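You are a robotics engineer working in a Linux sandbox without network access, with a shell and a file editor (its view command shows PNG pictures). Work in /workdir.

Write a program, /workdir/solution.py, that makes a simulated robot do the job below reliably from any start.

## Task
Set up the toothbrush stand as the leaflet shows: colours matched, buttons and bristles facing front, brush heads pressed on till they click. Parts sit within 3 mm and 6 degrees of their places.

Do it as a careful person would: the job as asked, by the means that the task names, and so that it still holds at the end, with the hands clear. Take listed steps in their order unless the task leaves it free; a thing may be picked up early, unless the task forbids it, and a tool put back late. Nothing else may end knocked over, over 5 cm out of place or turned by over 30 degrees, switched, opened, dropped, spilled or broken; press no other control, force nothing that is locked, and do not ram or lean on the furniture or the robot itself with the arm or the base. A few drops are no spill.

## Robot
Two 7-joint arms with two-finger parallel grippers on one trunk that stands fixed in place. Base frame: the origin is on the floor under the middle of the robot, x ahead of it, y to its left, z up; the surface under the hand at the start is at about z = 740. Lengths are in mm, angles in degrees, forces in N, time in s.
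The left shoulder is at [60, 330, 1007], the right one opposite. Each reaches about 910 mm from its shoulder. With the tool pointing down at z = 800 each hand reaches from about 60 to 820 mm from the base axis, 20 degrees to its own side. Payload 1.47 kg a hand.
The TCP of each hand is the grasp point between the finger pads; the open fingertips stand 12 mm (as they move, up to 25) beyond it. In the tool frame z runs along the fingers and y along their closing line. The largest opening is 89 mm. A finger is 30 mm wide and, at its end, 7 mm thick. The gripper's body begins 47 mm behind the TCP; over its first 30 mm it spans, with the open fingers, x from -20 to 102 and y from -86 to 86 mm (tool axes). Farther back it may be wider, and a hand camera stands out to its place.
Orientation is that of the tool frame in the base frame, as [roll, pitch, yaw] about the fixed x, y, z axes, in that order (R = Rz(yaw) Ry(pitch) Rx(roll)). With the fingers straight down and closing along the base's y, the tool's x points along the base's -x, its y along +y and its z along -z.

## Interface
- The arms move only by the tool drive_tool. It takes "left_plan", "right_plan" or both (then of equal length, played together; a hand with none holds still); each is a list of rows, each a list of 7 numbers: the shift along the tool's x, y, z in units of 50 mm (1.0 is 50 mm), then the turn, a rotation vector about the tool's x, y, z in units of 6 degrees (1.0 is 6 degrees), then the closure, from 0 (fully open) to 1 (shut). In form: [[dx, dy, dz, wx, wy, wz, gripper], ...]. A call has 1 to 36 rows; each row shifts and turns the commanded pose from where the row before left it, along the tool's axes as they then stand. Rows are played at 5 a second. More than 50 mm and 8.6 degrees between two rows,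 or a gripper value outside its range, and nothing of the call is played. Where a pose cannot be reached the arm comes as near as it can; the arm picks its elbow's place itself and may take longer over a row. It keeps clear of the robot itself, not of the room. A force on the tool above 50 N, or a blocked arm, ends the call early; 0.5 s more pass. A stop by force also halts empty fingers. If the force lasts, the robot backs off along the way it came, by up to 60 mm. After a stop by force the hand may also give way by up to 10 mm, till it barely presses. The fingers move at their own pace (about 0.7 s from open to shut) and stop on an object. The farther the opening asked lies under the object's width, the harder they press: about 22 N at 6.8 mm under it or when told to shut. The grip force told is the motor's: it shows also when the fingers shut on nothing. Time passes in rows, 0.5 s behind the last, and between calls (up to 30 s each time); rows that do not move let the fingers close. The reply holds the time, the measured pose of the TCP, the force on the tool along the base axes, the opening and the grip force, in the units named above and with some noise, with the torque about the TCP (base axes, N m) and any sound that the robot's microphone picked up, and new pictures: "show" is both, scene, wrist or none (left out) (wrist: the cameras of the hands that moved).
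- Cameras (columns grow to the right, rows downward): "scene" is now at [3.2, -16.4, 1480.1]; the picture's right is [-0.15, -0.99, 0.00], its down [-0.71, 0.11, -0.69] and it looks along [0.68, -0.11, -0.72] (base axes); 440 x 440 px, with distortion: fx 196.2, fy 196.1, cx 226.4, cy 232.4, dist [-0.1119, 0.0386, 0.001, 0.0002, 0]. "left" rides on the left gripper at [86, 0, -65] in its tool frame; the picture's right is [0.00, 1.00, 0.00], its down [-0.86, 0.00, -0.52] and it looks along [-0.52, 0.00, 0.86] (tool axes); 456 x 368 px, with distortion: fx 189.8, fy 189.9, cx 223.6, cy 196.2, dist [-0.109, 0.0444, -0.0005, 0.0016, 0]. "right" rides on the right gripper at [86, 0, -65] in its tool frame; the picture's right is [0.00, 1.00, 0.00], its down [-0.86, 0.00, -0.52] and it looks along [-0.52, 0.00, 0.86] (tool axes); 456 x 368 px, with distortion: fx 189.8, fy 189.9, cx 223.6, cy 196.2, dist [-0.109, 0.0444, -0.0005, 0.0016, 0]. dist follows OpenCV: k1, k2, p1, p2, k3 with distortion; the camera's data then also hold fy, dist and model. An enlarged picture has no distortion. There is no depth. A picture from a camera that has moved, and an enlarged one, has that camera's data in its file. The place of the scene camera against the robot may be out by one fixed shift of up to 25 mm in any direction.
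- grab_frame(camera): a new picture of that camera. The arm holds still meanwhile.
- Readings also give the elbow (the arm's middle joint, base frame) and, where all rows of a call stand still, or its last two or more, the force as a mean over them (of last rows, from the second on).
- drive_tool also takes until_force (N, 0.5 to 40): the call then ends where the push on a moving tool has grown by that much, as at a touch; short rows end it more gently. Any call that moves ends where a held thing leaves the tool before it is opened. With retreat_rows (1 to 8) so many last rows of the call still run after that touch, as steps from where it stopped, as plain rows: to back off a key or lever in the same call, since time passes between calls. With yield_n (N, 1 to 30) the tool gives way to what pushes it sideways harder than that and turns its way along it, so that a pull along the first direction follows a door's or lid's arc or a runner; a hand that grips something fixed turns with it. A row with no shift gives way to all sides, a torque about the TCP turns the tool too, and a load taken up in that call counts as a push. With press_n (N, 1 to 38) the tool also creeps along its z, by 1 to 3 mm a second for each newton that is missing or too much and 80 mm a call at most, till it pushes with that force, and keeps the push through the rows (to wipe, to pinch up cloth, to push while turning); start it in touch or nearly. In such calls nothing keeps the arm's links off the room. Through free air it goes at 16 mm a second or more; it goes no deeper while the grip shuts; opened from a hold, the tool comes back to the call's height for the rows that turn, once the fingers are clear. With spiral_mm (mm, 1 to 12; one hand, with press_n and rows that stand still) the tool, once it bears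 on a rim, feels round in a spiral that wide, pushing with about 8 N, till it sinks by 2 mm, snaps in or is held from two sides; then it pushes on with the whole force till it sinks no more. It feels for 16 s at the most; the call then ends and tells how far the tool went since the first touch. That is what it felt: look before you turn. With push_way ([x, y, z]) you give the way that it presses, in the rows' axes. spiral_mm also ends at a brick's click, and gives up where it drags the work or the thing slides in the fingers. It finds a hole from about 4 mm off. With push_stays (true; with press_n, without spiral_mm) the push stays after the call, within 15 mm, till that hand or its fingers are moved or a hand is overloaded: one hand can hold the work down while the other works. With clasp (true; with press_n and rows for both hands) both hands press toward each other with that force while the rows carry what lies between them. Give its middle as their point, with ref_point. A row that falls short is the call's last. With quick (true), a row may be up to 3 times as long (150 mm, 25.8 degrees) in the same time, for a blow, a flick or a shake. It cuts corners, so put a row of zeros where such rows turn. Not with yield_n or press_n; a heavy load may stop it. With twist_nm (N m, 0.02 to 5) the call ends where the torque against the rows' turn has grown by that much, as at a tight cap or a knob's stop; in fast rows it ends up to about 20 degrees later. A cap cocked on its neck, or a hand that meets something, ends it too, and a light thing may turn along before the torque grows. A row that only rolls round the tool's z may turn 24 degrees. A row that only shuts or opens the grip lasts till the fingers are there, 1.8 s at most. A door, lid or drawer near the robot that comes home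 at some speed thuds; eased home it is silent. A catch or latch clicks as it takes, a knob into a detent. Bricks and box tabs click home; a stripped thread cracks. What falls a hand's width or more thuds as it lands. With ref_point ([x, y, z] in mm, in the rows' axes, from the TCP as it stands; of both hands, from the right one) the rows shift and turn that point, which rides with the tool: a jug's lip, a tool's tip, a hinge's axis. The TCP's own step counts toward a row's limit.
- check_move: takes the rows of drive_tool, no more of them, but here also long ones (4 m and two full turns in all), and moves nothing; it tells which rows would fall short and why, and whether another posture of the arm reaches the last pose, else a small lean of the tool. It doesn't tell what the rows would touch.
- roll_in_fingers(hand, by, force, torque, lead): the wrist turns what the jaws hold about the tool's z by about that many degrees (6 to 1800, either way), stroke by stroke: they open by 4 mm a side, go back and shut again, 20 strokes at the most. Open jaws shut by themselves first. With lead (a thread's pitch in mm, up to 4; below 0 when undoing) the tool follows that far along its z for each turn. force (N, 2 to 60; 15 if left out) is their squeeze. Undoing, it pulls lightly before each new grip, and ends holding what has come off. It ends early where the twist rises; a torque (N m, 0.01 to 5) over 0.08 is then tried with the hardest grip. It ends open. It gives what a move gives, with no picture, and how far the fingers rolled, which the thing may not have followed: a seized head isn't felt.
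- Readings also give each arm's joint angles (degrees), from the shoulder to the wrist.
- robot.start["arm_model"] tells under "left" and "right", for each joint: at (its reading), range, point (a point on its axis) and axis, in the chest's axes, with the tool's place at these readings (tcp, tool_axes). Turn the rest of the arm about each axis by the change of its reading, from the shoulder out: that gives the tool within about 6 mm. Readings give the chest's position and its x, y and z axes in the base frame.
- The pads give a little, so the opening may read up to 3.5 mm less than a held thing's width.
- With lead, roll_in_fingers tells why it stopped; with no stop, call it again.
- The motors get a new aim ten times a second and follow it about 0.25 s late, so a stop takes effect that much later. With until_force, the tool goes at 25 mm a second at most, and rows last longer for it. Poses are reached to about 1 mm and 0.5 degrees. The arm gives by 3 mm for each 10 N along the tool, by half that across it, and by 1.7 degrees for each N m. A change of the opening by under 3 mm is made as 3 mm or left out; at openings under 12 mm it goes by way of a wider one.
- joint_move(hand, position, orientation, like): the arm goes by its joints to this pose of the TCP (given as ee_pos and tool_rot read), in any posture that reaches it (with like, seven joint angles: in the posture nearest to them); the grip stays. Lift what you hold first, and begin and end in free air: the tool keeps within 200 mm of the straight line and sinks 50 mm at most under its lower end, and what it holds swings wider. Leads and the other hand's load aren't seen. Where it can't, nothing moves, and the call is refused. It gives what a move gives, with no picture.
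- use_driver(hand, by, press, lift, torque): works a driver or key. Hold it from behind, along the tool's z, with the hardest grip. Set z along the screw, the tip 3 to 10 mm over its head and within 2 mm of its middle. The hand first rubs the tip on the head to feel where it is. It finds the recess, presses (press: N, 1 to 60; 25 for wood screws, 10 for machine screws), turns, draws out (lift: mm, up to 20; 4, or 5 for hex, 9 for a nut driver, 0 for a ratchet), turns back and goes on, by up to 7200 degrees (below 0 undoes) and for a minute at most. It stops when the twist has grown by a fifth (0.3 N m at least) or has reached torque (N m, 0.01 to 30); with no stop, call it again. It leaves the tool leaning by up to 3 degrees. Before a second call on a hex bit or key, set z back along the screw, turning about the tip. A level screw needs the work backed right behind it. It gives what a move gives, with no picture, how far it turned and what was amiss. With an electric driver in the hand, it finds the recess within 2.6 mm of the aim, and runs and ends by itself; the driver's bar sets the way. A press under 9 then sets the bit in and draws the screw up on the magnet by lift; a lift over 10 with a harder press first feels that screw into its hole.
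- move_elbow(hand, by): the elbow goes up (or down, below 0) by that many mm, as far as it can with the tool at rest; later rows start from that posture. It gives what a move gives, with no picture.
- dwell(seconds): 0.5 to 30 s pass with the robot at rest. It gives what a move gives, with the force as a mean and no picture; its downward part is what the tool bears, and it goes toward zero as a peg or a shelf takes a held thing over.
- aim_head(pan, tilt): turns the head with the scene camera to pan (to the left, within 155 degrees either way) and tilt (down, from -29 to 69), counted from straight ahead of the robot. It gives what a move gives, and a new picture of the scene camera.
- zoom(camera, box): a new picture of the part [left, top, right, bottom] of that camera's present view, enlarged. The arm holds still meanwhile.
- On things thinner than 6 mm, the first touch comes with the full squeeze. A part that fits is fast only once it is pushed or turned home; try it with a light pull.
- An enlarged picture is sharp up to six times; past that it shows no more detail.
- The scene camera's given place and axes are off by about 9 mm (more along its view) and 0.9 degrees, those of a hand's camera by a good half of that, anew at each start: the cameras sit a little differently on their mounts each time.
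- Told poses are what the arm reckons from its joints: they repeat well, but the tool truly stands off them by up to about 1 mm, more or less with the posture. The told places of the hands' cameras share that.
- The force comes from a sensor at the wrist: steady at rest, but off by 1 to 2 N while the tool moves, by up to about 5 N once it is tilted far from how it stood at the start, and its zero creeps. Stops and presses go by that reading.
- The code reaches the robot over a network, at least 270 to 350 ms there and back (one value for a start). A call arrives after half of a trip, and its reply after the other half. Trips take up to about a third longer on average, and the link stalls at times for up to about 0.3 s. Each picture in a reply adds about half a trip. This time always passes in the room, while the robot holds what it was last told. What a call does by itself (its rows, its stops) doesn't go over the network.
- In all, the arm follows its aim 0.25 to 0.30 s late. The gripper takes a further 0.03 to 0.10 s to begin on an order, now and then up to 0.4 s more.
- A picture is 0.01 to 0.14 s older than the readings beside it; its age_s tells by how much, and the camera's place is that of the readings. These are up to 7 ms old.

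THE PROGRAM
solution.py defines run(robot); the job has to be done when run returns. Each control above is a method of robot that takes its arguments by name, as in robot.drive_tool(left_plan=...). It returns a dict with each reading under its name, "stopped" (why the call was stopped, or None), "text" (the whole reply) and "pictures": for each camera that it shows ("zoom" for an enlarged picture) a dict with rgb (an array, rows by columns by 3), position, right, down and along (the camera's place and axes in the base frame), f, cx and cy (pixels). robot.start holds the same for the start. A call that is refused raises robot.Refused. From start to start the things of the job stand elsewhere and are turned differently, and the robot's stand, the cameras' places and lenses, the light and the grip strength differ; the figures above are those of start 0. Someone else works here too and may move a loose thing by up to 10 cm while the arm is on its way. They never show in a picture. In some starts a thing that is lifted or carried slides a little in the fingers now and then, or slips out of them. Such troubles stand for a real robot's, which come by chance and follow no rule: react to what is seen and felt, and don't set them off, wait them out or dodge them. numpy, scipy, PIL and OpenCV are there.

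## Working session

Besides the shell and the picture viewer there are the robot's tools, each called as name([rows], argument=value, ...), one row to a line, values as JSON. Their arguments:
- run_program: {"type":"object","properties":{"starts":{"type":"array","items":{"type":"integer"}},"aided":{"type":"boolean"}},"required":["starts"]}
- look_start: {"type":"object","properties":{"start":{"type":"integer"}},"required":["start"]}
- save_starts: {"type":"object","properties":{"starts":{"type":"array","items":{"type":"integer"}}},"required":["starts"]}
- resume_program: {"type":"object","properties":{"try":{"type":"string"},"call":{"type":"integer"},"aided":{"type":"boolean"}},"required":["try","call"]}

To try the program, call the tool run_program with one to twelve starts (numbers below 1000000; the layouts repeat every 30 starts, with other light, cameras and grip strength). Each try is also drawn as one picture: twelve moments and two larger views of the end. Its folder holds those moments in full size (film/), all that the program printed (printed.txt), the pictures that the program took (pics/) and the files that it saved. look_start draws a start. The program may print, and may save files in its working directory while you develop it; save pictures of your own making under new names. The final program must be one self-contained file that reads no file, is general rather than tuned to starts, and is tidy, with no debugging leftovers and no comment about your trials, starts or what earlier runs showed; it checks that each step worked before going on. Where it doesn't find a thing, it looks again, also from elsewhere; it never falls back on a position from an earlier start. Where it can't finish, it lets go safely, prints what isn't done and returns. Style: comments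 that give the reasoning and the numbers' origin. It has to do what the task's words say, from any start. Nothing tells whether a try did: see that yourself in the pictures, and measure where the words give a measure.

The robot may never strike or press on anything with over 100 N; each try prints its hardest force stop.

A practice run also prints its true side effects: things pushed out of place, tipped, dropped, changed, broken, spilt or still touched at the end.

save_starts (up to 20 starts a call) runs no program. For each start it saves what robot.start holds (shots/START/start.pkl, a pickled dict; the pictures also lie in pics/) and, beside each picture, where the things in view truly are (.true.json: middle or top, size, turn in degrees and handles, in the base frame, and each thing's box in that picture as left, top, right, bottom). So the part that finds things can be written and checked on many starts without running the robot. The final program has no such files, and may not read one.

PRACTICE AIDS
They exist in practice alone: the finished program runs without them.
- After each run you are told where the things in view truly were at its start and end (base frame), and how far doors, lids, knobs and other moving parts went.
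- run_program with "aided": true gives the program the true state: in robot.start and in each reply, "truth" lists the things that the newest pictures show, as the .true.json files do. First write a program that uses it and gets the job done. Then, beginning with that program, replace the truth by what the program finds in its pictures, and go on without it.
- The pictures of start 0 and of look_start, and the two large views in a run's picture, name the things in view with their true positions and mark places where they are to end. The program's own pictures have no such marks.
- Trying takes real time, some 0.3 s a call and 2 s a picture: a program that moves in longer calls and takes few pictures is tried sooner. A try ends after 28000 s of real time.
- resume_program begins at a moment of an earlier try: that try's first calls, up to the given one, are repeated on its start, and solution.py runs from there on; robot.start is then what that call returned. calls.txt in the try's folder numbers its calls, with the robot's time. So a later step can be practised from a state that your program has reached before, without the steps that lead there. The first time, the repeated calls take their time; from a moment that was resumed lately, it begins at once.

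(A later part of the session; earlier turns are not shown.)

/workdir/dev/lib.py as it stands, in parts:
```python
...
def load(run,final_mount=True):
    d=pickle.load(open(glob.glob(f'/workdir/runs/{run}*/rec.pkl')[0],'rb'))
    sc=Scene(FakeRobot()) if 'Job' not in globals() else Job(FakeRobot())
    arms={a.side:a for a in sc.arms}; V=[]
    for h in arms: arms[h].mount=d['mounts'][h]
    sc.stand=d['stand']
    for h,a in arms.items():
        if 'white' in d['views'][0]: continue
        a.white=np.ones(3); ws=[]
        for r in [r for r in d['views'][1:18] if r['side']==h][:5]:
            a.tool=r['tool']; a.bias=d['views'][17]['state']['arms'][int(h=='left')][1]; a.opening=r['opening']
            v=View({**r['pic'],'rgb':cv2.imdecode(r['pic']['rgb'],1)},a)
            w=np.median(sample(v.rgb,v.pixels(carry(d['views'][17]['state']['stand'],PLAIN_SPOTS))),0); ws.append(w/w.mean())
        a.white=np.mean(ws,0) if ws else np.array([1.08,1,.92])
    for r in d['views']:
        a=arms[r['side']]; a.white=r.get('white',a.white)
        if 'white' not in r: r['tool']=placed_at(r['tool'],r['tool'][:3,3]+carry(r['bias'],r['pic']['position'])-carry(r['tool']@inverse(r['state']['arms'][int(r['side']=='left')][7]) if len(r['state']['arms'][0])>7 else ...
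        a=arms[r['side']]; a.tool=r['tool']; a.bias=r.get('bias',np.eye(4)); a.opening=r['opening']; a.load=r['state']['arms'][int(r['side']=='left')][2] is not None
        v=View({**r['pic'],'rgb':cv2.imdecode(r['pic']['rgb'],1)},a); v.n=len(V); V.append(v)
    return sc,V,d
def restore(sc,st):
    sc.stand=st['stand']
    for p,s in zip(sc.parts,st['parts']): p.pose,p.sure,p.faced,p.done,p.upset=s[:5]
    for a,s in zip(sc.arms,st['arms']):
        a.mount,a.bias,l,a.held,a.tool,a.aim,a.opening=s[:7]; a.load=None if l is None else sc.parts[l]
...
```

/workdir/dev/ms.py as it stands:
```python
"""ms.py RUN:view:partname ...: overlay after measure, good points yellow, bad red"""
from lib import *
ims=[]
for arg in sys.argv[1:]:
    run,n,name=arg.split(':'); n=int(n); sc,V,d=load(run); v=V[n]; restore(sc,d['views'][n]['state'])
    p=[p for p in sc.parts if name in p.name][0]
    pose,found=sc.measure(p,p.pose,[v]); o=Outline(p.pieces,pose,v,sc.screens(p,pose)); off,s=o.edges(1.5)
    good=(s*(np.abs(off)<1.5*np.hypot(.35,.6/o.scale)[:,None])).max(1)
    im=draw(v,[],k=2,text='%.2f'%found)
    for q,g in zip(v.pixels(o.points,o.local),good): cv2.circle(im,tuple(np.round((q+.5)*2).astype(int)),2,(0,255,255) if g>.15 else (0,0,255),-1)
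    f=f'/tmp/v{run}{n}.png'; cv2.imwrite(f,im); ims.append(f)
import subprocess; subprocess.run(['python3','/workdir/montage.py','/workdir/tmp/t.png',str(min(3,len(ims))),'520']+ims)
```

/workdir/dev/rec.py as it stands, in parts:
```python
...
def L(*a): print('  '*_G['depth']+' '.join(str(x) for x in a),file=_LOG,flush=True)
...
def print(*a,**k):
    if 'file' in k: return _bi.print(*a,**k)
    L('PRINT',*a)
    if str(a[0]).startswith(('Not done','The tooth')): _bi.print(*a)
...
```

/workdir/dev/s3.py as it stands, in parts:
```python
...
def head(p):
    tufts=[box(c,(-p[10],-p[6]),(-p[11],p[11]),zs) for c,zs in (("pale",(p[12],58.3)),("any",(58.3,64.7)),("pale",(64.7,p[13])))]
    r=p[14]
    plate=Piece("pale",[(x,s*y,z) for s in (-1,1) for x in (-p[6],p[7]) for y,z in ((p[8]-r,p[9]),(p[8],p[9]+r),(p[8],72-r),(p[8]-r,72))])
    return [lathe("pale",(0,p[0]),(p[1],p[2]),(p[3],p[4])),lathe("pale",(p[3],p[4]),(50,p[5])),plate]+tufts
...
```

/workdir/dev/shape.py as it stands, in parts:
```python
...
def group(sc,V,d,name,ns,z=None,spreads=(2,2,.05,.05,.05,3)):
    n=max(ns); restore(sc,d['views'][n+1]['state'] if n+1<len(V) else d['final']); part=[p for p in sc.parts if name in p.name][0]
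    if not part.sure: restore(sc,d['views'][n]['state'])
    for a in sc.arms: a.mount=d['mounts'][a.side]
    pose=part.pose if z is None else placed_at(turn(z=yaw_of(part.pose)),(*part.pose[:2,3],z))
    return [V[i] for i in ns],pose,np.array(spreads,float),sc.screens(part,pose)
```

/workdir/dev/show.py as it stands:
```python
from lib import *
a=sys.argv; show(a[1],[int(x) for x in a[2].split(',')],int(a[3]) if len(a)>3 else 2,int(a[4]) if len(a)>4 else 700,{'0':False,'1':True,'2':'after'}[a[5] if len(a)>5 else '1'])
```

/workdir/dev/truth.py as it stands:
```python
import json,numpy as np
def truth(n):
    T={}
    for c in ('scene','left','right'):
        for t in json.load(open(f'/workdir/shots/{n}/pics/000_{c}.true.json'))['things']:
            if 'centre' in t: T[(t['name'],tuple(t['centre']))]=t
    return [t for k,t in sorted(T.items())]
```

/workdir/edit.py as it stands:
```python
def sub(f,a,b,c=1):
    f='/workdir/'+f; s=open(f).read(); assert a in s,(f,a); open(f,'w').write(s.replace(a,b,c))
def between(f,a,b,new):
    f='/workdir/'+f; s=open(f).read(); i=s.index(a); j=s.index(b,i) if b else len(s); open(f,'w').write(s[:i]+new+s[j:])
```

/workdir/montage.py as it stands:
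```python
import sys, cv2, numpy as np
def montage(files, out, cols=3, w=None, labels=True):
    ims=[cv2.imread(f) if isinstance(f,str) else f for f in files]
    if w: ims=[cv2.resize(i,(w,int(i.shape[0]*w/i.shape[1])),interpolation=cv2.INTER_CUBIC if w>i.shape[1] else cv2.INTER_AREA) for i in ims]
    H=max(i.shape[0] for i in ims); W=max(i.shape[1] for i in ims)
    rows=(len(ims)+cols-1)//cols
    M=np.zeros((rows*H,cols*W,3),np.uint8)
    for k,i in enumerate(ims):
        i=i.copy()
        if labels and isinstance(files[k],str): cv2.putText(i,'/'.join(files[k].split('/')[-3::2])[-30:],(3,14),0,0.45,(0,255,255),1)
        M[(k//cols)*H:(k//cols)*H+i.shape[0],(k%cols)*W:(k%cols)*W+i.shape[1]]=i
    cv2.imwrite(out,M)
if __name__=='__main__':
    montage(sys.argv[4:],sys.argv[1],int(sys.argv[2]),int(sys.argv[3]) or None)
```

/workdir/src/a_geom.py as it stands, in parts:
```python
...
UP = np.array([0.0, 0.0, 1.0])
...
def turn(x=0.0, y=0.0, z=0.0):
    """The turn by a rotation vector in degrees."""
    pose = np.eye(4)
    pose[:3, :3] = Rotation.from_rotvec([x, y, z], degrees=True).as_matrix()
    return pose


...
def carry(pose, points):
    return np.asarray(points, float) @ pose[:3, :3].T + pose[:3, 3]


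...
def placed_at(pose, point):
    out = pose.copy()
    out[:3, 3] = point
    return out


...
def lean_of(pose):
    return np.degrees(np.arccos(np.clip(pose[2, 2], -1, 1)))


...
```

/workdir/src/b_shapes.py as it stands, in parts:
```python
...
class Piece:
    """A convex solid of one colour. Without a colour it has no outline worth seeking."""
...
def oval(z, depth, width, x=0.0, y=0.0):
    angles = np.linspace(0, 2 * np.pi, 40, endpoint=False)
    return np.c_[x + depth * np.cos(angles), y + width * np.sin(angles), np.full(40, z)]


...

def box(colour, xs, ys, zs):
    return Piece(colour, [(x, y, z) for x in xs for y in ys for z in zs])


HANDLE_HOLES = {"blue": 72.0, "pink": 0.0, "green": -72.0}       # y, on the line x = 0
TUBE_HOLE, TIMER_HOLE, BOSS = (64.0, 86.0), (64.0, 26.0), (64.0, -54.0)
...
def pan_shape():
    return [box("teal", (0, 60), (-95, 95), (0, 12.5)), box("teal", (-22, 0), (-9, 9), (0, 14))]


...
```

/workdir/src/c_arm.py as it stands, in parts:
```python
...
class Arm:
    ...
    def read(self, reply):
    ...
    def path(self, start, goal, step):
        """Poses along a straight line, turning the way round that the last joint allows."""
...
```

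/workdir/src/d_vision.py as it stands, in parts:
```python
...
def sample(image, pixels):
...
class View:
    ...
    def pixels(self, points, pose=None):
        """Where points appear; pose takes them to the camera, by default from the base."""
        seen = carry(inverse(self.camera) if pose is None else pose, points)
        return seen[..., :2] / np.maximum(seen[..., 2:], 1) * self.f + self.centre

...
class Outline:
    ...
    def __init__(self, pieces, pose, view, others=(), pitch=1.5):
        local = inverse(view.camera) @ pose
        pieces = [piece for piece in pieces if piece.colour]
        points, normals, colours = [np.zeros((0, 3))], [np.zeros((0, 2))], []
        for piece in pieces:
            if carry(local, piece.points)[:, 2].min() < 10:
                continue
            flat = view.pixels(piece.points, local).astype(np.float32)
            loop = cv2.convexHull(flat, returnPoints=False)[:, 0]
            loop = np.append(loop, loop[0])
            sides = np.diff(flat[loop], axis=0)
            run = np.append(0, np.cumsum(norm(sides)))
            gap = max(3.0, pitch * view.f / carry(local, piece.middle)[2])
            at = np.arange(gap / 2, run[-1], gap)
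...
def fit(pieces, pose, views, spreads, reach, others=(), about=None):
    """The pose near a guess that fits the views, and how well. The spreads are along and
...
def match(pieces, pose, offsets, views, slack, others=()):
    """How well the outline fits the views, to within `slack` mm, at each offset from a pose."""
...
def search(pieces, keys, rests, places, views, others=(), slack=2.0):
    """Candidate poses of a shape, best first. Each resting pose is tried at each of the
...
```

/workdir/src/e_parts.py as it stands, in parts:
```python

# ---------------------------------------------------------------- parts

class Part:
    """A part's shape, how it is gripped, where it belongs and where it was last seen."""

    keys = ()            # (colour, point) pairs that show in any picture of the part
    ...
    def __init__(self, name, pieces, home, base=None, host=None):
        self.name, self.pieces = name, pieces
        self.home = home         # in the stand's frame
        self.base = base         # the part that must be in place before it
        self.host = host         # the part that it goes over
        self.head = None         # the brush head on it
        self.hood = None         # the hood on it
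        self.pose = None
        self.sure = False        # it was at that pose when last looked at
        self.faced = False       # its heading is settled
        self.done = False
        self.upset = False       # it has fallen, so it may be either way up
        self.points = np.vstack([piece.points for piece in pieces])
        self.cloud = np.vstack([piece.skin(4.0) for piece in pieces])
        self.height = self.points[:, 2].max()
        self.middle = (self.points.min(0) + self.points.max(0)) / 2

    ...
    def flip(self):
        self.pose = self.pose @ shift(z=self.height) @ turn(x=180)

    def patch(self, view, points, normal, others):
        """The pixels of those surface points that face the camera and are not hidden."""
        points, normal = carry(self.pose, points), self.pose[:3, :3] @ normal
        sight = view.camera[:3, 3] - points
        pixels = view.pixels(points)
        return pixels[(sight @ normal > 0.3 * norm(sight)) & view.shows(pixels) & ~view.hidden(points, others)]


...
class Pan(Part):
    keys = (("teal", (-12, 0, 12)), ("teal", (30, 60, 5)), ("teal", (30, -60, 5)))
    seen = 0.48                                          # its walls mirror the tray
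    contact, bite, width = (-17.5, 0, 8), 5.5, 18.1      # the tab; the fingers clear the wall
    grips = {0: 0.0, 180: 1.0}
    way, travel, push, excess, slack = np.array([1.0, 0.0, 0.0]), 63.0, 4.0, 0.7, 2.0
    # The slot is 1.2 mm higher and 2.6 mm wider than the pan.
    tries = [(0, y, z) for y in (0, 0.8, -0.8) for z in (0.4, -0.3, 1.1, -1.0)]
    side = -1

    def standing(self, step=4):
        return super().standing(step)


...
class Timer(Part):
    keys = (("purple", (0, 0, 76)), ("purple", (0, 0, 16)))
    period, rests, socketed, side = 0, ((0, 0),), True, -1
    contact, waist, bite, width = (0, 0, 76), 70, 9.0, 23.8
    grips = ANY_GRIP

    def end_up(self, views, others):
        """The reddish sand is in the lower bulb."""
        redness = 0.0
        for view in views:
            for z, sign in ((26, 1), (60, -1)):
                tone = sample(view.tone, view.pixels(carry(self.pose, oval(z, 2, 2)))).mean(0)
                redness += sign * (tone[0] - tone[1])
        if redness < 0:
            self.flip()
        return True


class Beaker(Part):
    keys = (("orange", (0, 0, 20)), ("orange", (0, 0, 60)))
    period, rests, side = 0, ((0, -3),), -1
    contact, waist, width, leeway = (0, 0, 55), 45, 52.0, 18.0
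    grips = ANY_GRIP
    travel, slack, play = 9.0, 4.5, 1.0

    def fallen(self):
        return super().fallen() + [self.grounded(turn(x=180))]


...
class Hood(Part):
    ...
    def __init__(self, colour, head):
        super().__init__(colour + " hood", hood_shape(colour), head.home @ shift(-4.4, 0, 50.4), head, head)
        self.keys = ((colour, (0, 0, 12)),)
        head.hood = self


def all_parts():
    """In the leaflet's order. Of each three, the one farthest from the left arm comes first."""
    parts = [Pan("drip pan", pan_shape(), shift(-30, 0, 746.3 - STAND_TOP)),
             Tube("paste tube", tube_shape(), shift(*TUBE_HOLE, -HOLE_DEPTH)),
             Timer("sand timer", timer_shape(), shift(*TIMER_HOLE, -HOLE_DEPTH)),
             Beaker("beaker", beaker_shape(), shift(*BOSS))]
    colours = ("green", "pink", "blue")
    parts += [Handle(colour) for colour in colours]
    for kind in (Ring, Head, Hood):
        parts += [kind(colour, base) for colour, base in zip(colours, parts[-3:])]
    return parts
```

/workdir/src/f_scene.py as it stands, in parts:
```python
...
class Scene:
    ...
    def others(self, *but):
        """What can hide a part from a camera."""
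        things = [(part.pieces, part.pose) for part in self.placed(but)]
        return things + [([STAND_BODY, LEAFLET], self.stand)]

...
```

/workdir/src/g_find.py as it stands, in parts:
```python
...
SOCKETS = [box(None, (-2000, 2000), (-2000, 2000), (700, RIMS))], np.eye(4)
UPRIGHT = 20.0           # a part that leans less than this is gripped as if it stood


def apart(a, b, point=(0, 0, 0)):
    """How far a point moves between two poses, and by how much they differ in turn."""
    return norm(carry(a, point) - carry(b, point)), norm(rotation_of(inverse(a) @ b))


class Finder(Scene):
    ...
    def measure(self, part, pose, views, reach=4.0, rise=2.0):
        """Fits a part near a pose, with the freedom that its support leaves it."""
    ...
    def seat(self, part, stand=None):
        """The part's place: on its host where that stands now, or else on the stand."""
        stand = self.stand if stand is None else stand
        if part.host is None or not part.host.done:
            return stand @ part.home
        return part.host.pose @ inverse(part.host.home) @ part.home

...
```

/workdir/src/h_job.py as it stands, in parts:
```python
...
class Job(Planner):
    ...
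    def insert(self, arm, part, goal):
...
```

View /workdir/tmp/t.png

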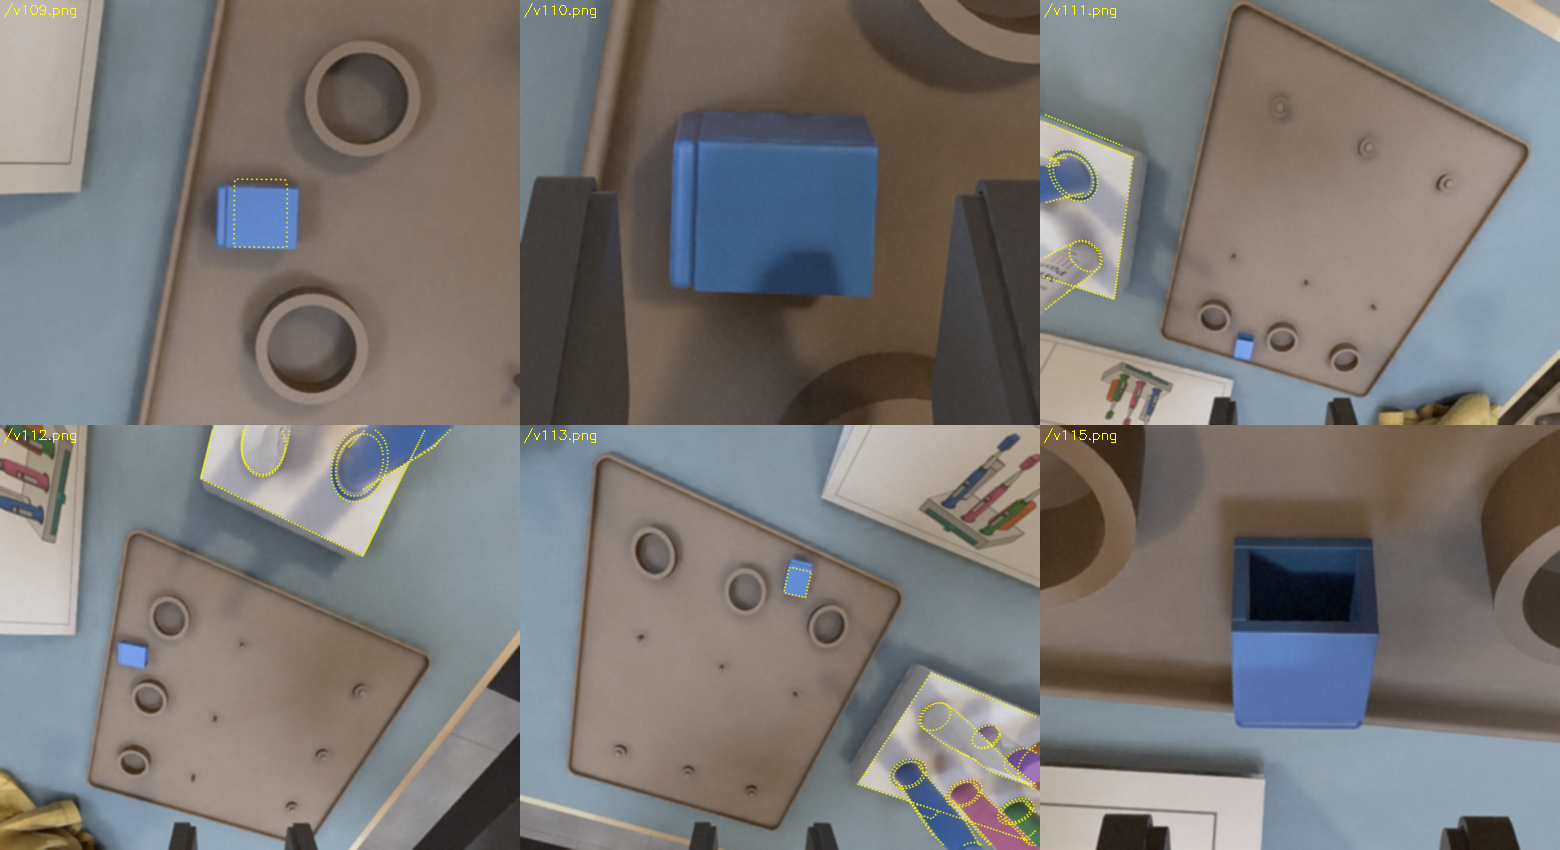

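```bash
cd /workdir/dev && python3 - <<'E'
import pickle,glob
d=pickle.load(open('/workdir/runs/019_start0/rec.pkl','rb'))
for v in d['views']:
    if v['call']>410:
        print(v['call'],[(t['centre'],t['tilt']) for t in v['truth'] if 'hood' in t['name'] and 'centre' in t])
print(d['stand'][:3,3])
E
ls ../runs/019_start0 ../runs/019_start0/film; tail -5 ../runs/019_start0/printed.txt; sed -n 415,421p ../runs/019_start0/calls.txt | cut -c1-300
```

```text
411 [([508.0, 268.0, 756.0], 0), ([564.0, 158.0, 756.0], 0), ([534.0, 340.0, 756.0], 0)]
414 [([508.0, 268.0, 756.0], 0), ([564.0, 158.0, 756.0], 0), ([534.0, 340.0, 756.0], 0)]
426 [([508.0, 268.0, 756.0], 0), ([564.0, 158.0, 756.0], 0), ([526.0, -545.0, 9.0], 90)]
429 [([508.0, 268.0, 756.0], 0), ([564.0, 158.0, 756.0], 0), ([526.0, -545.0, 9.0], 90)]
432 [([508.0, 268.0, 756.0], 0), ([564.0, 158.0, 756.0], 0), ([526.0, -545.0, 9.0], 90)]
435 [([508.0, 268.0, 756.0], 0), ([564.0, 158.0, 756.0], 0), ([526.0, -545.0, 9.0], 90)]
438 [([508.0, 268.0, 756.0], 0), ([564.0, 158.0, 756.0], 0), ([526.0, -545.0, 9.0], 90)]
441 [([508.0, 268.0, 756.0], 0), ([564.0, 158.0, 756.0], 0), ([526.0, -545.0, 9.0], 90)]
444 [([508.0, 268.0, 756.0], 0), ([564.0, 158.0, 756.0], 0), ([526.0, -545.0, 9.0], 90)]
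447 [([508.0, 268.0, 756.0], 0), ([564.0, 158.0, 756.0], 0), ([526.0, -545.0, 9.0], 90)]
450 [([508.0, 268.0, 756.0], 0), ([564.0, 158.0, 756.0], 0), ([526.0, -545.0, 9.0], 90)]
454 [([508.0, 268.0, 756.0], 0), ([564.0, 158.0, 756.0], 0), ([526.0, -545.0, 9.0], 90)]
457 [([508.0, 268.0, 756.0], 0), ([564.0, 158.0, 756.0], 0), ([526.0, -545.0, 9.0], 90)]
460 [([508.0, 268.0, 756.0], 0), ([564.0, 158.0, 756.0], 0), ([526.0, -545.0, 9.0], 90)]
464 [([508.0, 268.0, 756.0], 0), ([564.0, 158.0, 756.0], 0), ([526.0, -545.0, 9.0], 90)]
467 [([508.0, 268.0, 756.0], 0), ([564.0, 158.0, 756.0], 0), ([526.0, -545.0, 9.0], 90)]
470 [([508.0, 268.0, 756.0], 0), ([564.0, 158.0, 756.0], 0), ([526.0, -545.0, 9.0], 90)]
473 [([508.0, 268.0, 756.0], 0), ([564.0, 158.0, 756.0], 0), ([526.0, -545.0, 9.0], 90)]
476 [([508.0, 268.0, 756.0], 0), ([564.0, 158.0, 756.0], 0), ([526.0, -545.0, 9.0], 90)]
479 [([508.0, 268.0, 756.0], 0), ([564.0, 158.0, 756.0], 0), ([526.0, -545.0, 9.0], 90)]
483 [([508.0, 268.0, 756.0], 0), ([564.0, 158.0, 756.0], 0), ([526.0, -545.0, 9.0], 90)]
486 [([508.0, 268.0, 756.0], 0), ([564.0, 158.0, 756.0], 0), ([526.0, -545.0, 9.0], 90)]
489 [([508.0, 268.0, 756.0], 0), ([564.0, 158.0, 756.0], 0), ([526.0, -545.0, 9.0], 90)]
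[575.84360421 -33.07958421 781.00075892]
../runs/019_start0:
calls.txt
film
film.png
log.txt
pics
printed.txt
rec.pkl
solution.py

../runs/019_start0/film:
00_0s.png
01_25s.png
02_83s.png
03_113s.png
04_162s.png
05_201s.png
06_291s.png
07_365s.png
08_506s.png
09_633s.png
10_826s.png
11_901s.png
RuntimeError('too many surveys')
415 756.6 s drive_tool
416 758.9 s drive_tool
417 760.5 s drive_tool
418 763.7 s check_move
419 768.8 s drive_tool
420 770.0 s drive_tool
421 771.5 s drive_tool
```

```bash
cd /workdir && cp -r src /tmp/src_019 && cat > /tmp/e.py <<'E'
import sys; sys.path.insert(0,'/workdir')
from edit import sub,between
# colourless pieces hide edges
sub('src/d_vision.py','''        pieces = [piece for piece in pieces if piece.colour]
        points, normals, colours = [np.zeros((0, 3))], [np.zeros((0, 2))], []
        for piece in pieces:
            if carry(local, piece.points)[:, 2].min() < 10:''','''        points, normals, colours = [np.zeros((0, 3))], [np.zeros((0, 2))], []
        for piece in pieces:
            if not piece.colour or carry(local, piece.points)[:, 2].min() < 10:''')
# parts
sub('src/e_parts.py','''    keys = (("purple", (0, 0, 76)), ("purple", (0, 0, 16)))''','''    keys = (("purple", (0, 0, 76)),)''')
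between('src/e_parts.py','''        """The reddish sand is in the lower bulb."""''','''class Beaker''','''        """The reddish sand is in the lower bulb. It shows only from the side; a timer that
        has landed on an end has fallen straight."""
        redness = 0.0
        for view in views if lean_of(self.pose) > UPRIGHT else ():
            for z, sign in ((26, 1), (60, -1)):
                tone = sample(view.tone, view.pixels(carry(self.pose, oval(z, 2, 2)))).mean(0)
                redness += sign * (tone[0] - tone[1])
        if redness < 0:
            self.flip()
        return True


''')
sub('src/e_parts.py','''        self.keys = ((colour, (0, 0, 12)),)
        head.hood = self
''','''        self.keys = ((colour, (0, 0, 12)),)
        head.hood = self

    def end_up(self, views, others):
        """The open end is darker in its middle than on its 1.8 mm rim."""
        votes = []
        for z, sign in ((0, 1), (self.height, -1)):
            for view in views:
                middle, rim = (self.patch(view, oval(z - 0.1 * sign, *size), -sign * UP, others)
                               for size in ((3, 3), (8.4, 7.2)))
                if min(len(middle), len(rim)) > 20:
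                    darkness = np.median(sample(view.tone, rim)[:, 1]) - np.median(sample(view.tone, middle)[:, 1])
                    votes.append(sign * np.clip(darkness - 0.12, -0.12, 0.3))
        if sum(votes) < -0.05:
            self.flip()
        return abs(sum(votes)) > 0.05
''')
sub('src/e_parts.py','''contact, bite, width = (-17.5, 0, 8), 5.5, 18.1      # the tab; the fingers clear the wall''','''contact, bite, width = (-19.5, 0, 8), 5.5, 18.1      # the tab; the fingers clear the wall''')
sub('src/e_parts.py','''# ---------------------------------------------------------------- parts
''','''# ---------------------------------------------------------------- parts

UPRIGHT = 20.0           # a part that leans less than this is gripped as if it stood

''')
sub('src/g_find.py','''UPRIGHT = 20.0           # a part that leans less than this is gripped as if it stood
''','')
sub('src/e_parts.py','''        self.sure = False        # it was at that pose when last looked at
''','''        self.sure = False        # it was at that pose when last looked at
        self.found = 0.0         # the share of its outline that fitted then
''')
sub('src/e_parts.py','''        self.upset = False       # it has fallen, so it may be either way up
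''','''        self.upset = False       # it may have fallen over
        self.failed = []         # the tool's poses in the grips that did not work
''')
E
python3 /tmp/e.py && cd dev && cat > t14.py <<'E'
"""gain of a leaning fit in approach views"""
from lib import *
import re
for run in sorted(glob.glob('/workdir/runs/019*')):
    run=run.split('/')[-1]; sc,V,d=load(run+'/'); L=open(f'/workdir/runs/{run}/log.txt').read().split('\n')
    out=[]
    for i,l in enumerate(L):
        m=re.match(r'\s*> confirm (.*)',l)
        if m and re.match(r'\s*view',L[i-1]) and any('> approach' in x for x in L[max(0,i-14):i]):
            n=int(L[i-1].split()[1]); restore(sc,d['views'][n]['state']); p=[p for p in sc.parts if p.name==m.group(1)][0]
            if p.pose is None or lean_of(p.pose)>1 or apart(p.pose,sc.seat(p))[0]<7: continue
            pose,f=sc.measure(p,p.pose,[V[n]],reach=5)
            pose2,f2=sc.measure(p,pose@turn(x=1.01),[V[n]])
            out.append('%s %.2f%s'%(type(p).__name__[:4],f,' +%.2f/%.0f'%(f2-f,lean_of(pose2)) if f2>f+.06 else ''))
    print(run,' | '.join(out[:19]))
E
sed -i "s#glob.glob(f'/workdir/runs/{run}\*/rec.pkl')\[0\]#sorted(glob.glob(f'/workdir/runs/{run}*/rec.pkl')+glob.glob(f'/workdir/runs/{run}/rec.pkl'),key=len)[0]#" lib.py; sed -i "s#load(run+'/')#load(run)#" t14.py; python3 t14.py
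```

```text
019_start0 Pan 0.68 | Tube 0.93 | Time 1.00 | Beak 0.99 | Hand 0.91 | Hand 0.99 | Hand 0.82 | Ring 1.00 | Ring 0.95 | Ring 0.99 | Ring 0.52 | Ring 0.94 | Head 0.96 | Head 0.97 | Head 0.97 | Hood 1.00
019_start1 Pan 0.69 +0.08/1 | Tube 0.95 | Time 0.97 | Beak 1.00 | Hand 0.91 | Hand 0.97 | Hand 0.90 | Ring 0.87 | Ring 1.00 | Ring 0.95 | Head 0.97 | Head 0.97 | Head 0.98 | Hood 0.98 | Hood 1.00 | Hood 0.98
019_start10 Pan 0.96 | Tube 0.94 | Time 0.99 | Beak 0.99 | Hand 0.92 | Hand 0.89 | Hand 0.85 | Ring 1.00 | Ring 1.00 | Ring 0.94 | Ring 1.00 | Ring 1.00 | Ring 0.92 | Head 0.99 | Head 0.99 | Head 0.99 | Hood 1.00 | Hood 1.00 | Hood 0.51 +0.36/16
019_start11 Pan 0.69 | Tube 0.93 | Time 0.99 | Beak 0.99 | Hand 0.91 | Hand 0.98 | Hand 0.89 | Ring 0.93 | Ring 1.00 | Ring 1.00 | Ring 0.92 | Head 0.95 | Head 0.94 | Head 0.98 | Hood 1.00 | Hood 1.00 | Hood 0.00 | Hood 1.00
019_start13 Pan 0.69 +0.13/2 | Tube 0.94 | Time 0.73 +0.08/3 | Beak 0.09 | Beak 1.00 | Hand 0.92 | Hand 0.90 | Hand 0.90 | Hand 0.85 | Ring 0.43 | Ring 0.88 | Ring 1.00 | Ring 0.95 | Head 0.97 | Head 0.97 | Head 0.97 | Hood 1.00 | Hood 0.98 | Hood 0.83
019_start2 Pan 0.86 | Tube 0.92 | Time 0.98 | Beak 0.98 | Hand 0.92 | Hand 0.99 | Hand 0.94 | Ring 1.00 | Ring 0.88 | Ring 1.00 | Ring 0.92 | Head 0.99 | Head 0.98 | Head 0.97 | Hood 0.99 | Hood 1.00 | Hood 1.00
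019_start4 Pan 0.67 +0.18/1 | Tube 0.92 | Time 0.99 | Beak 1.00 | Hand 0.89 | Hand 0.79 | Hand 0.85 | Ring 0.94 | Ring 1.00 | Ring 1.00 | Ring 0.94 | Head 0.98 | Head 0.98 | Head 0.99 | Hood 0.98 | Hood 0.00 | Hood 1.00 | Hood 0.93
019_start5 Pan 0.83 | Pan 0.72 +0.23/3 | Pan 0.73 +0.21/3 | Pan 0.73 +0.20/3 | Pan 0.72 +0.22/2 | Pan 0.71 +0.21/2 | Pan 0.74 +0.20/2 | Pan 0.70 +0.21/2 | Tube 0.96 | Time 1.00 | Beak 0.99 | Hand 0.95 | Hand 0.95 | Hand 0.99 | Hand 0.93 | Ring 0.52 | Ring 0.50
019_start6 Pan 0.75 | Tube 0.96 | Time 0.99 | Beak 1.00 | Hand 0.93 | Hand 0.98 | Hand 0.88 | Ring 0.87 | Ring 1.00 | Ring 1.00 | Ring 0.93 | Head 0.97 | Head 0.97 | Head 0.95 | Hood 1.00 | Hood 0.98 | Hood 1.00
019_start7 Pan 0.81 | Tube 0.93 | Time 0.99 | Beak 0.00 | Beak 0.97 | Hand 0.91 | Hand 0.90 | Hand 0.99 | Hand 0.86 | Ring 0.90 | Ring 1.00 | Ring 0.96 | Head 0.98 | Head 0.97 | Head 0.97 | Hood 1.00 | Hood 1.00 | Hood 1.00
019_start8 Pan 0.56 +0.11/2 | Pan 0.55 +0.11/1 | Pan 0.78 +0.08/1 | Tube 0.92 | Time 0.99 | Beak 1.00 | Hand 0.88 | Hand 0.90 | Hand 0.84 | Ring 1.00 | Ring 0.95 | Ring 1.00 | Ring 1.00 | Ring 0.92 | Head 0.97 | Head 0.98 | Head 0.97 | Hood 1.00 | Hood 1.00
019_start9 Pan 0.75 | Tube 0.81 | Time 0.97 | Beak 0.99 | Hand 0.91 | Hand 0.88 | Hand 0.92 | Ring 0.96 | Ring 0.96 | Ring 0.64 | Head 0.95 | Head 0.96 | Head 0.98 | Hood 1.00 | Hood 1.00 | Hood 1.00
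```

```bash
cd /workdir/dev && python3 ms.py 019_start4:20:pan 019_start0:20:pan 019_start13:20:pan; cp ../tmp/t.png /tmp/a.png; python3 - <<'E'
import subprocess
subprocess.run(['python3','/workdir/montage.py','/workdir/tmp/t.png','2','790','/tmp/v019_start420.png','/tmp/v019_start020.png'])
E
grep -n "review drip pan" -A4 ../runs/019_start[147]/log.txt | grep "view \|<" 
```

```text
../runs/019_start1/log.txt:1152:> review drip pan
../runs/019_start1/log.txt-1155-    view 105 call 476
../runs/019_start4/log.txt:1076:> review drip pan
../runs/019_start7/log.txt:1140:> review drip pan
../runs/019_start7/log.txt-1143-    view 106 call 491
```

View /workdir/tmp/t.png

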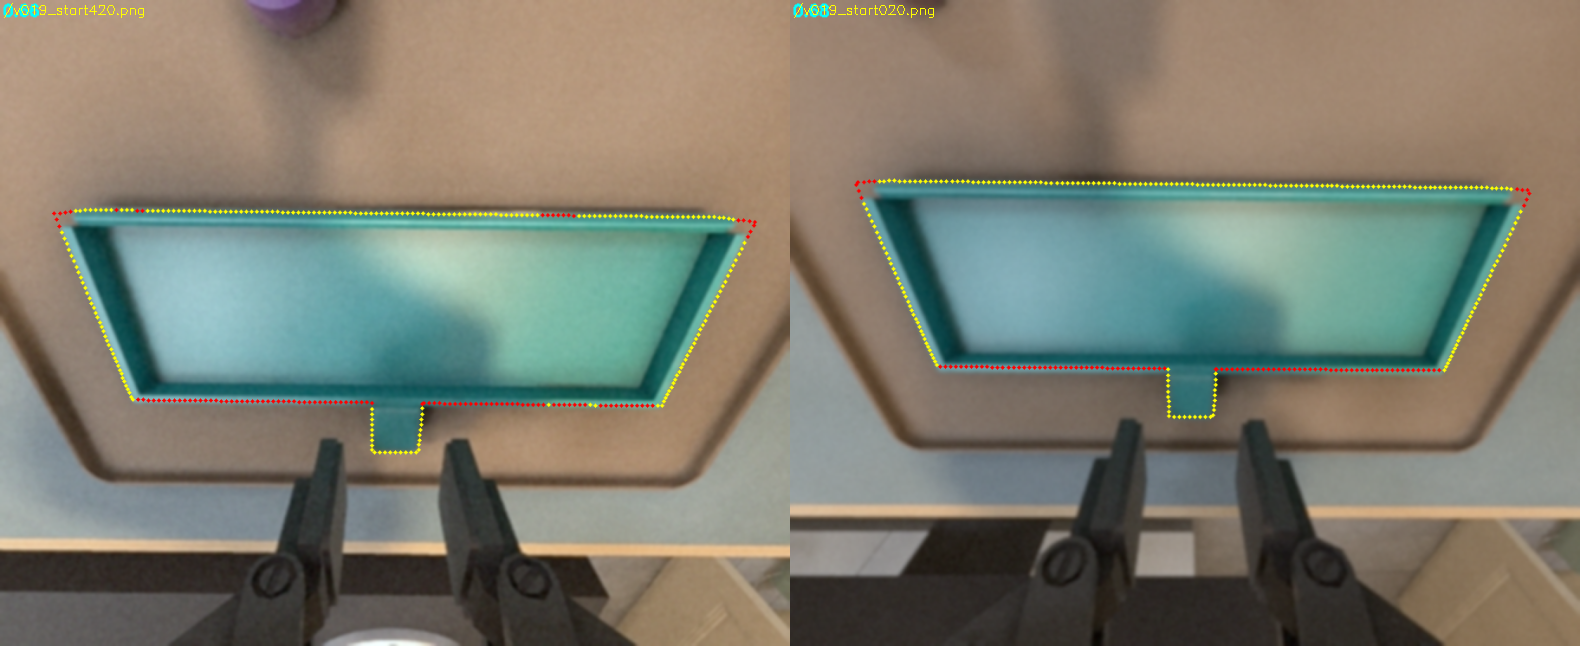

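```bash
cd /workdir/dev && cat > t15.py <<'E'
from lib import *
import itertools
data=[]
for s in (0,1,2,4,6,7,9,10,11,13):
    sc,V,d=load(f'019_start{s}'); restore(sc,d['views'][20]['state']); p=sc.parts[0]
    t=[t for t in d['views'][20]['truth'] if 'pan' in t['name']][0]
    data.append((sc,p.pose,V[16:21],t))
def shape(front,back,tab,h,th,w): return [box("teal",(front,back),(-w,w),(0,h)),box("teal",(tab,front),(-9,9),(0,th))]
def score(dims,verbose=False):
    fs=[]
    for sc,pose,vs,t in data:
        pc=shape(*dims); q,f=fit(pc,placed_at(pose,(*pose[:2,3],744)),vs[-1:],(4,4,.3,.05,.05,5),3,sc.others(sc.parts[0]))
        q2,f2=fit(pc,q,vs,(4,4,2,.05,.05,5),2,sc.others(sc.parts[0]))
        fs.append((f,f2))
        if verbose: print('%.2f %.2f'%(f,f2),carry(q,((dims[2]+dims[1])/2,0,7))-t['centre'])
    return np.mean(fs,0)
for dims in [(0,60,-22,12.5,14,95),(-2,60,-22,12.5,14,95),(-2,62,-22,12.5,14,95),(-1,61,-23,12.5,14,95),(-2,60,-24,12.5,14,95),(-1.5,60,-22,12.5,14,95),(-2,60,-22,12,14,95),(-2,60,-22,13.5,14,95),(-2,61,-22,12,14,95),(-2,60,-22,12.5,12.5,95),(-2,60,-23,12.5,14,95),(-3,60,-23,12.5,14,95)]:
    print(dims,score(dims))
E
python3 t15.py; python3 show.py 019_start1 20,21,22,105 2 790 1
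```

```text
(0, 60, -22, 12.5, 14, 95) [0.75 0.74]
(-2, 60, -22, 12.5, 14, 95) [0.85 0.82]
(-2, 62, -22, 12.5, 14, 95) [0.64 0.65]
(-1, 61, -23, 12.5, 14, 95) [0.83 0.8 ]
(-2, 60, -24, 12.5, 14, 95) [0.83 0.8 ]
(-1.5, 60, -22, 12.5, 14, 95) [0.87 0.85]
(-2, 60, -22, 12, 14, 95) [0.86 0.84]
(-2, 60, -22, 13.5, 14, 95) [0.81 0.8 ]
(-2, 61, -22, 12, 14, 95) [0.8  0.76]
(-2, 60, -22, 12.5, 12.5, 95) [0.83 0.81]
(-2, 60, -23, 12.5, 14, 95) [0.86 0.83]
(-3, 60, -23, 12.5, 14, 95) [0.74 0.76]
```

View /workdir/tmp/t.png

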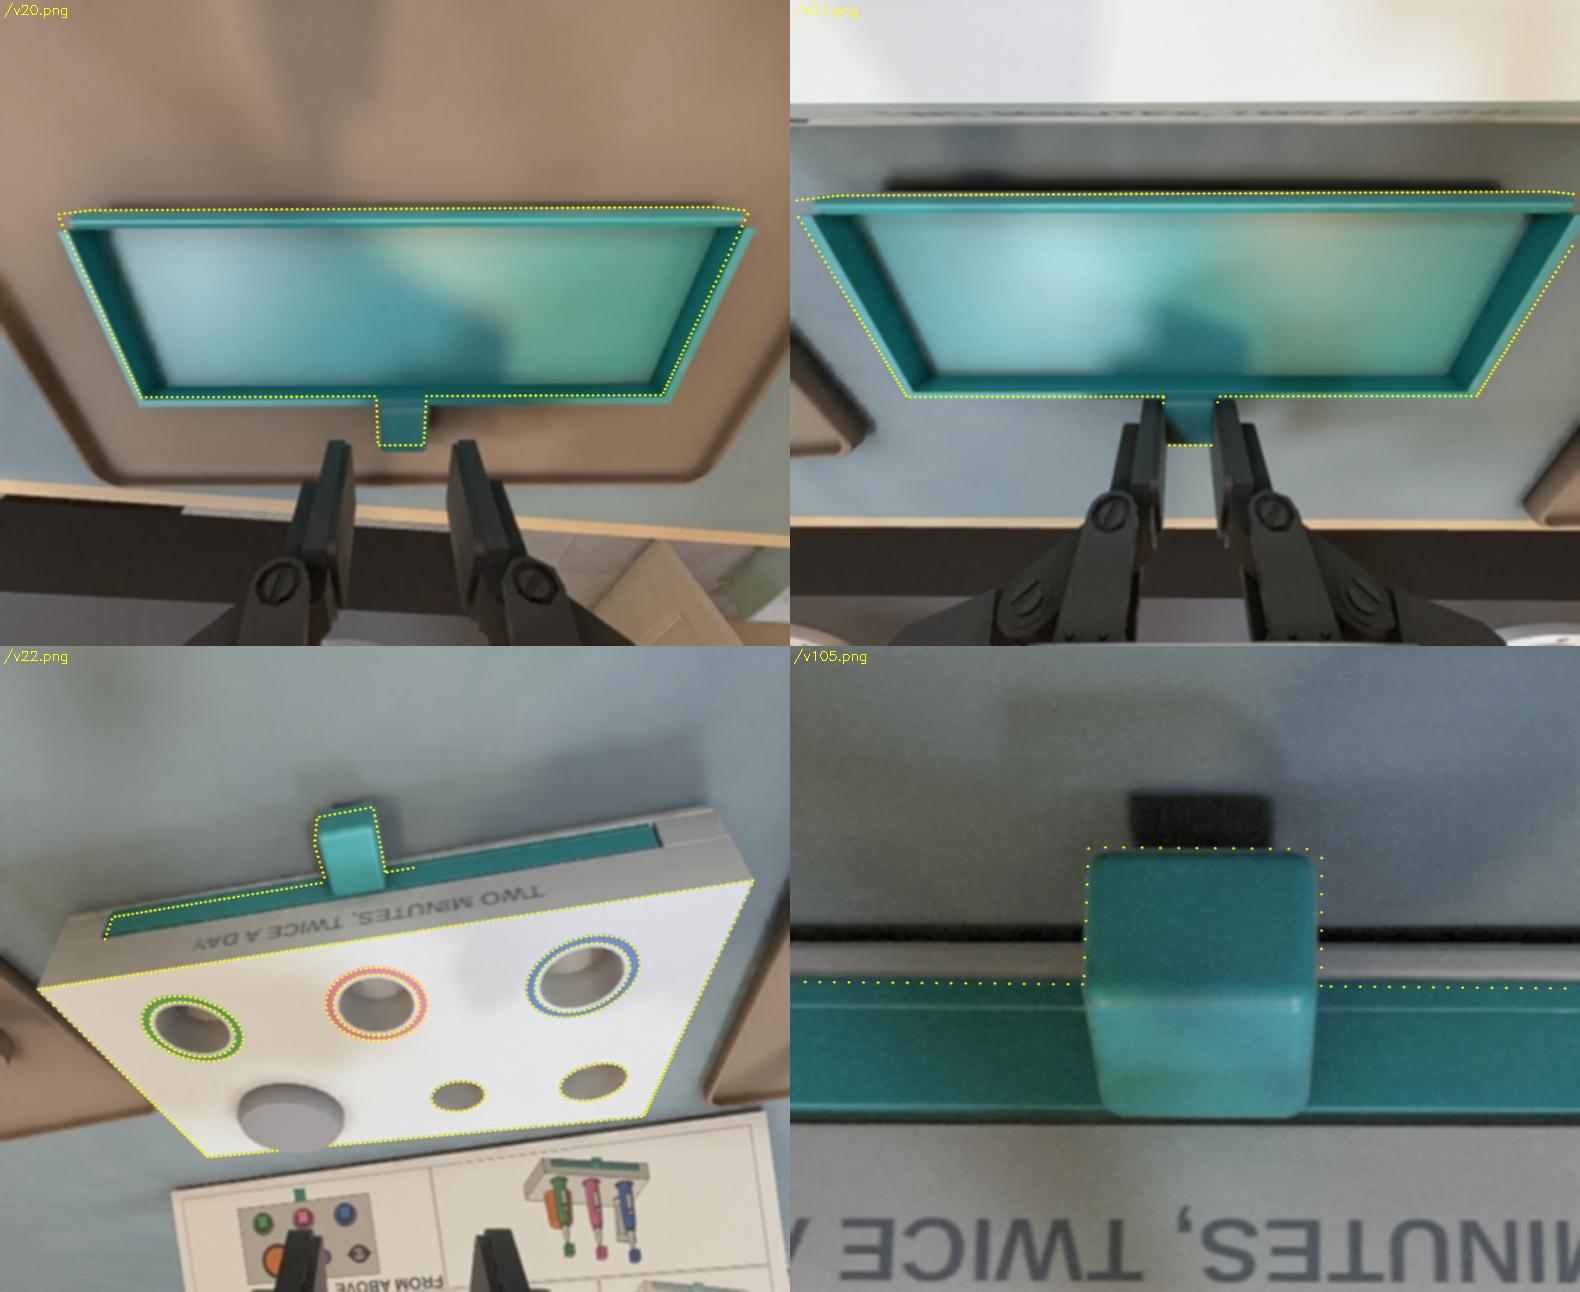

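```bash
cd /workdir/dev && cat > t16.py <<'E'
from lib import *
import re
data=[]
for s in (0,1,2,4,6,7,8,9,10,11,13):
    sc,V,d=load(f'019_start{s}'); L=open(f'/workdir/runs/019_start{s}/log.txt').read().split('\n')
    for i,l in enumerate(L):
        if re.search('> look_at_stand|> check drip',l):
            n=[int(x.split()[1]) for x in L[i:i+14] if re.match(r'\s*view',x)][0]
            st=d['views'][n+1]['state']
            T=d['views'][n]['truth']
            t=[t for t in T if 'pan' in t['name']][0]; 
            hs=[t for t in d['views'][-1]['truth'] if 'handle' in t['name'] and 'centre' in t and abs(t['centre'][2]-840)<2]
            data.append((sc,st,V[n],t['centre'][0]-np.mean([h['centre'][0] for h in hs])+10,'check' in l))
def tab(x0,z0,z1,c,w=9): return Piece("teal",[(x,y*s,z) for s in(-1,1) for x,y,z in((0,w,z0+c),(0,w,z1-c),(0,w-c,z0),(0,w-c,z1),(x0+c,w,z0+c),(x0+c,w,z1-c),(x0+c,w-c,z0),(x0+c,w-c,z1),(x0,w-c,z0+c),(x0,w-c,z1-c))])
print('true',np.array([x[3] for x in data]))
for name,pc in (('old',[box("teal",(-22,0),(-9,9),(0,14))]),('cham',[tab(-22,0,14,1.2)]),('21',[box("teal",(-21,0),(-9,9),(0.5,14))]),('20.5',[box("teal",(-20.5,0),(-9,9),(1,14))]),('20',[box("teal",(-20,0),(-9,9),(1,14))])):
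    out=[]
    for sc,st,v,t,rev in data:
        restore(sc,st); p=sc.parts[0]; seat=sc.seat(p)
        q,f=fit(pc,seat,[v],(4,.5,.3,.05,.05,.3),4,sc.others(p),seat); out.append('%.1f/%d%s'%(q[0,3]-seat[0,3]-t,f*10,'r'*rev))
    print(name,' '.join(out))
E
python3 t16.py
```

```text
Traceback (most recent call last):
  File "/workdir/dev/t16.py", line 8, in <module>
    n=[int(x.split()[1]) for x in L[i:i+14] if re.match(r'\s*view',x)][0]
      ~~~~~~~~~~~~~~~~~~~~~~~~~~~~~~~~~~~~~~~~~~~~~~~~~~~~~~~~~~~~~~~~^^^
IndexError: list index out of range
```

```bash
cd /workdir/dev && sed -i 's/L\[i:i+14\]/L[i:i+60]/' t16.py && python3 t16.py
```

```text
Traceback (most recent call last):
  File "/workdir/dev/t16.py", line 8, in <module>
    n=[int(x.split()[1]) for x in L[i:i+60] if re.match(r'\s*view',x)][0]
      ~~~~~~~~~~~~~~~~~~~~~~~~~~~~~~~~~~~~~~~~~~~~~~~~~~~~~~~~~~~~~~~~^^^
IndexError: list index out of range
```

```bash
cd /workdir/dev && python3 - <<'E'
s=open('t16.py').read()
s=s.replace("""            n=[int(x.split()[1]) for x in L[i:i+60] if re.match(r'\\s*view',x)][0]
""","""            n=([int(x.split()[1]) for x in L[i:i+16] if re.match(r'\\s*view',x)]+[0])[0]
            if not n or n+1>=len(V): continue
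""")
open('t16.py','w').write(s)
E
python3 t16.py; grep -A12 "review drip pan" ../runs/019_start4/log.txt | cut -c1-250
```

```text
true [ 0.    0.    0.    0.    0.    0.   -2.   -2.   -0.67 -0.67  0.    0.    0.    0.    0.    0.   -0.33  1.    1.    1.    0.    0.    0.    0.  ]
old 1.0/9 0.3/8 1.7/9r 0.7/8 1.2/6r 0.7/6r 1.5/9 3.5/8r 0.5/8 1.3/7r 0.2/8 1.4/9r 0.7/6 1.5/8r 1.0/7 3.6/9r 0.8/9 0.5/9 2.4/9r -1.0/0r 1.0/9 4.3/8r 0.8/6r 0.5/6r
cham 0.3/8 -0.1/9 0.2/9r 0.0/8 -0.1/8r -0.6/7r 1.0/8 2.2/9r 0.1/8 0.0/9r -0.2/9 -0.1/9r 0.1/7 0.0/8r 0.3/7 2.3/9r 0.2/8 -0.1/9 1.2/10r -1.0/0r 0.4/9 3.0/10r -0.6/8r -0.8/7r
21 -0.2/8 -0.6/8 -0.2/9r -0.4/8 -0.7/8r -1.2/8r -0.1/8 1.7/8r -0.3/6 -0.6/8r -0.7/9 -0.7/8r -0.3/6 -0.4/8r -0.1/7 1.9/9r -0.2/8 -0.7/8 0.8/9r -1.0/0r -0.2/9 2.5/9r -1.2/8r -1.5/8r
20.5 -1.2/8 -1.6/9 -1.2/9r -1.5/8 -1.8/8r -2.4/8r -0.7/8 0.7/8r -1.5/8 -1.6/9r -1.7/9 -1.7/9r -1.4/7 -1.5/9r -1.1/7 0.5/8r -1.3/8 -1.3/9 -0.5/9r -1.0/0r -1.0/8 1.3/9r -2.1/8r -2.4/8r
20 -1.6/8 -2.0/9 -1.6/9r -1.9/8 -2.2/8r -2.7/8r -1.1/8 0.3/8r -1.9/8 -2.0/9r -2.0/10 -2.1/9r -1.7/7 -1.9/9r -1.6/7 0.3/9r -1.6/9 -1.6/9 -0.8/9r -1.0/0r -1.5/8 0.7/9r -2.5/8r -2.8/8r
> review drip pan
  > check drip pan
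    > straighten left
      # 461 t 828.0 drive l 17  [ 352.6  451.4 1080.4] F [-0.8  0.  -0.2] w 30.4  
      # 462 t 829.5 joint l 0  [ 350.4  450.4 1080.2] F [-0.5  0.6 -0.2] w 30.4  
    # 464 t 835.2 drive l 18  [355.2 -35.2 839.4] F [-0.7  0.5 -0.1] w 30.4  
    view 99 call 465
    > confirm drip pan
      fit [ 2.13 -0.02 -0.05 -0.   -0.    0.02] 0.89
    < confirm True pose [398.26 -35.42 746.3   -0.02  -0.03  -0.1 ] yaw -0.1 mine-true [ 2.25 -1.45  0.3 ] dyaw -0.1 tilt 0 
  > at_home drip pan
  < at_home True off seat [ 1.57  1.17 -0.   -0.02 -0.01 -0.16] | off home [ 1.57  1.17 -0.   -0.02 -0.01 -0.16] 
> review paste tube
```

```bash
cd /workdir && cat > /tmp/e.py <<'E'
import sys; sys.path.insert(0,'/workdir')
from edit import sub,between
between('src/b_shapes.py','def box(','HANDLE_HOLES','''def box(colour, xs, ys, zs, bevel=0.0):
    corners = np.array(list(itertools.product(xs, ys, zs)), float)
    inward = bevel * np.sign(corners.mean(0) - corners)
    return Piece(colour, np.unique(np.vstack([corners + inward * axes for axes in 1 - np.eye(3)]), axis=0))


''')
sub('src/b_shapes.py','''    return [box("teal", (0, 60), (-95, 95), (0, 12.5)), box("teal", (-22, 0), (-9, 9), (0, 14))]''','''    return [box("teal", (0, 62), (-95, 95), (0, 12.5), 0.6), box("teal", (-22, 1), (-9, 9), (0, 14), 1.2)]''')
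E
python3 /tmp/e.py; cd dev; python3 - <<'E'
s=open('t15.py').read()
s=s[:s.index('def shape')]+'''def shape(c,back,h,w): return [box("teal",(0,back),(-w,w),(0,h),c),box("teal",(-22,1),(-9,9),(0,14),1.2)]
'''+s[s.index('def score'):s.index('for dims in')].replace('((dims[2]+dims[1])/2,0,7)','(20,0,7)')+'''
for dims in [(.6,62,12.5,95),(0,61.5,12.5,95),(1,62,12.5,95),(.6,62,12,95),(1,62,12,95),(.6,62,12.5,94.5),(1,62,13,95)]: print(dims,score(dims))
score((.6,62,12.5,95),1)
'''
open('t15.py','w').write(s)
E
python3 t15.py
```

```text
(0.6, 62, 12.5, 95) [0.87 0.84]
(0, 61.5, 12.5, 95) [0.86 0.86]
(1, 62, 12.5, 95) [0.87 0.83]
(0.6, 62, 12, 95) [0.87 0.83]
(1, 62, 12, 95) [0.85 0.81]
(0.6, 62, 12.5, 94.5) [0.85 0.8 ]
(1, 62, 13, 95) [0.86 0.84]
0.95 0.88 [0.   1.93 0.08]
0.96 0.87 [-2.63  0.36  0.12]
0.95 0.78 [-0.7  -0.13  0.2 ]
0.92 0.85 [ 0.35 -1.21 -0.04]
0.71 0.83 [-1.44 -1.33  0.04]
0.71 0.84 [0.34 0.31 0.11]
0.93 0.83 [1.39 0.42 0.02]
0.97 0.90 [-0.01  1.22  0.19]
0.59 0.84 [-0.53  1.42 -0.11]
0.96 0.78 [2.27 1.23 0.1 ]
```

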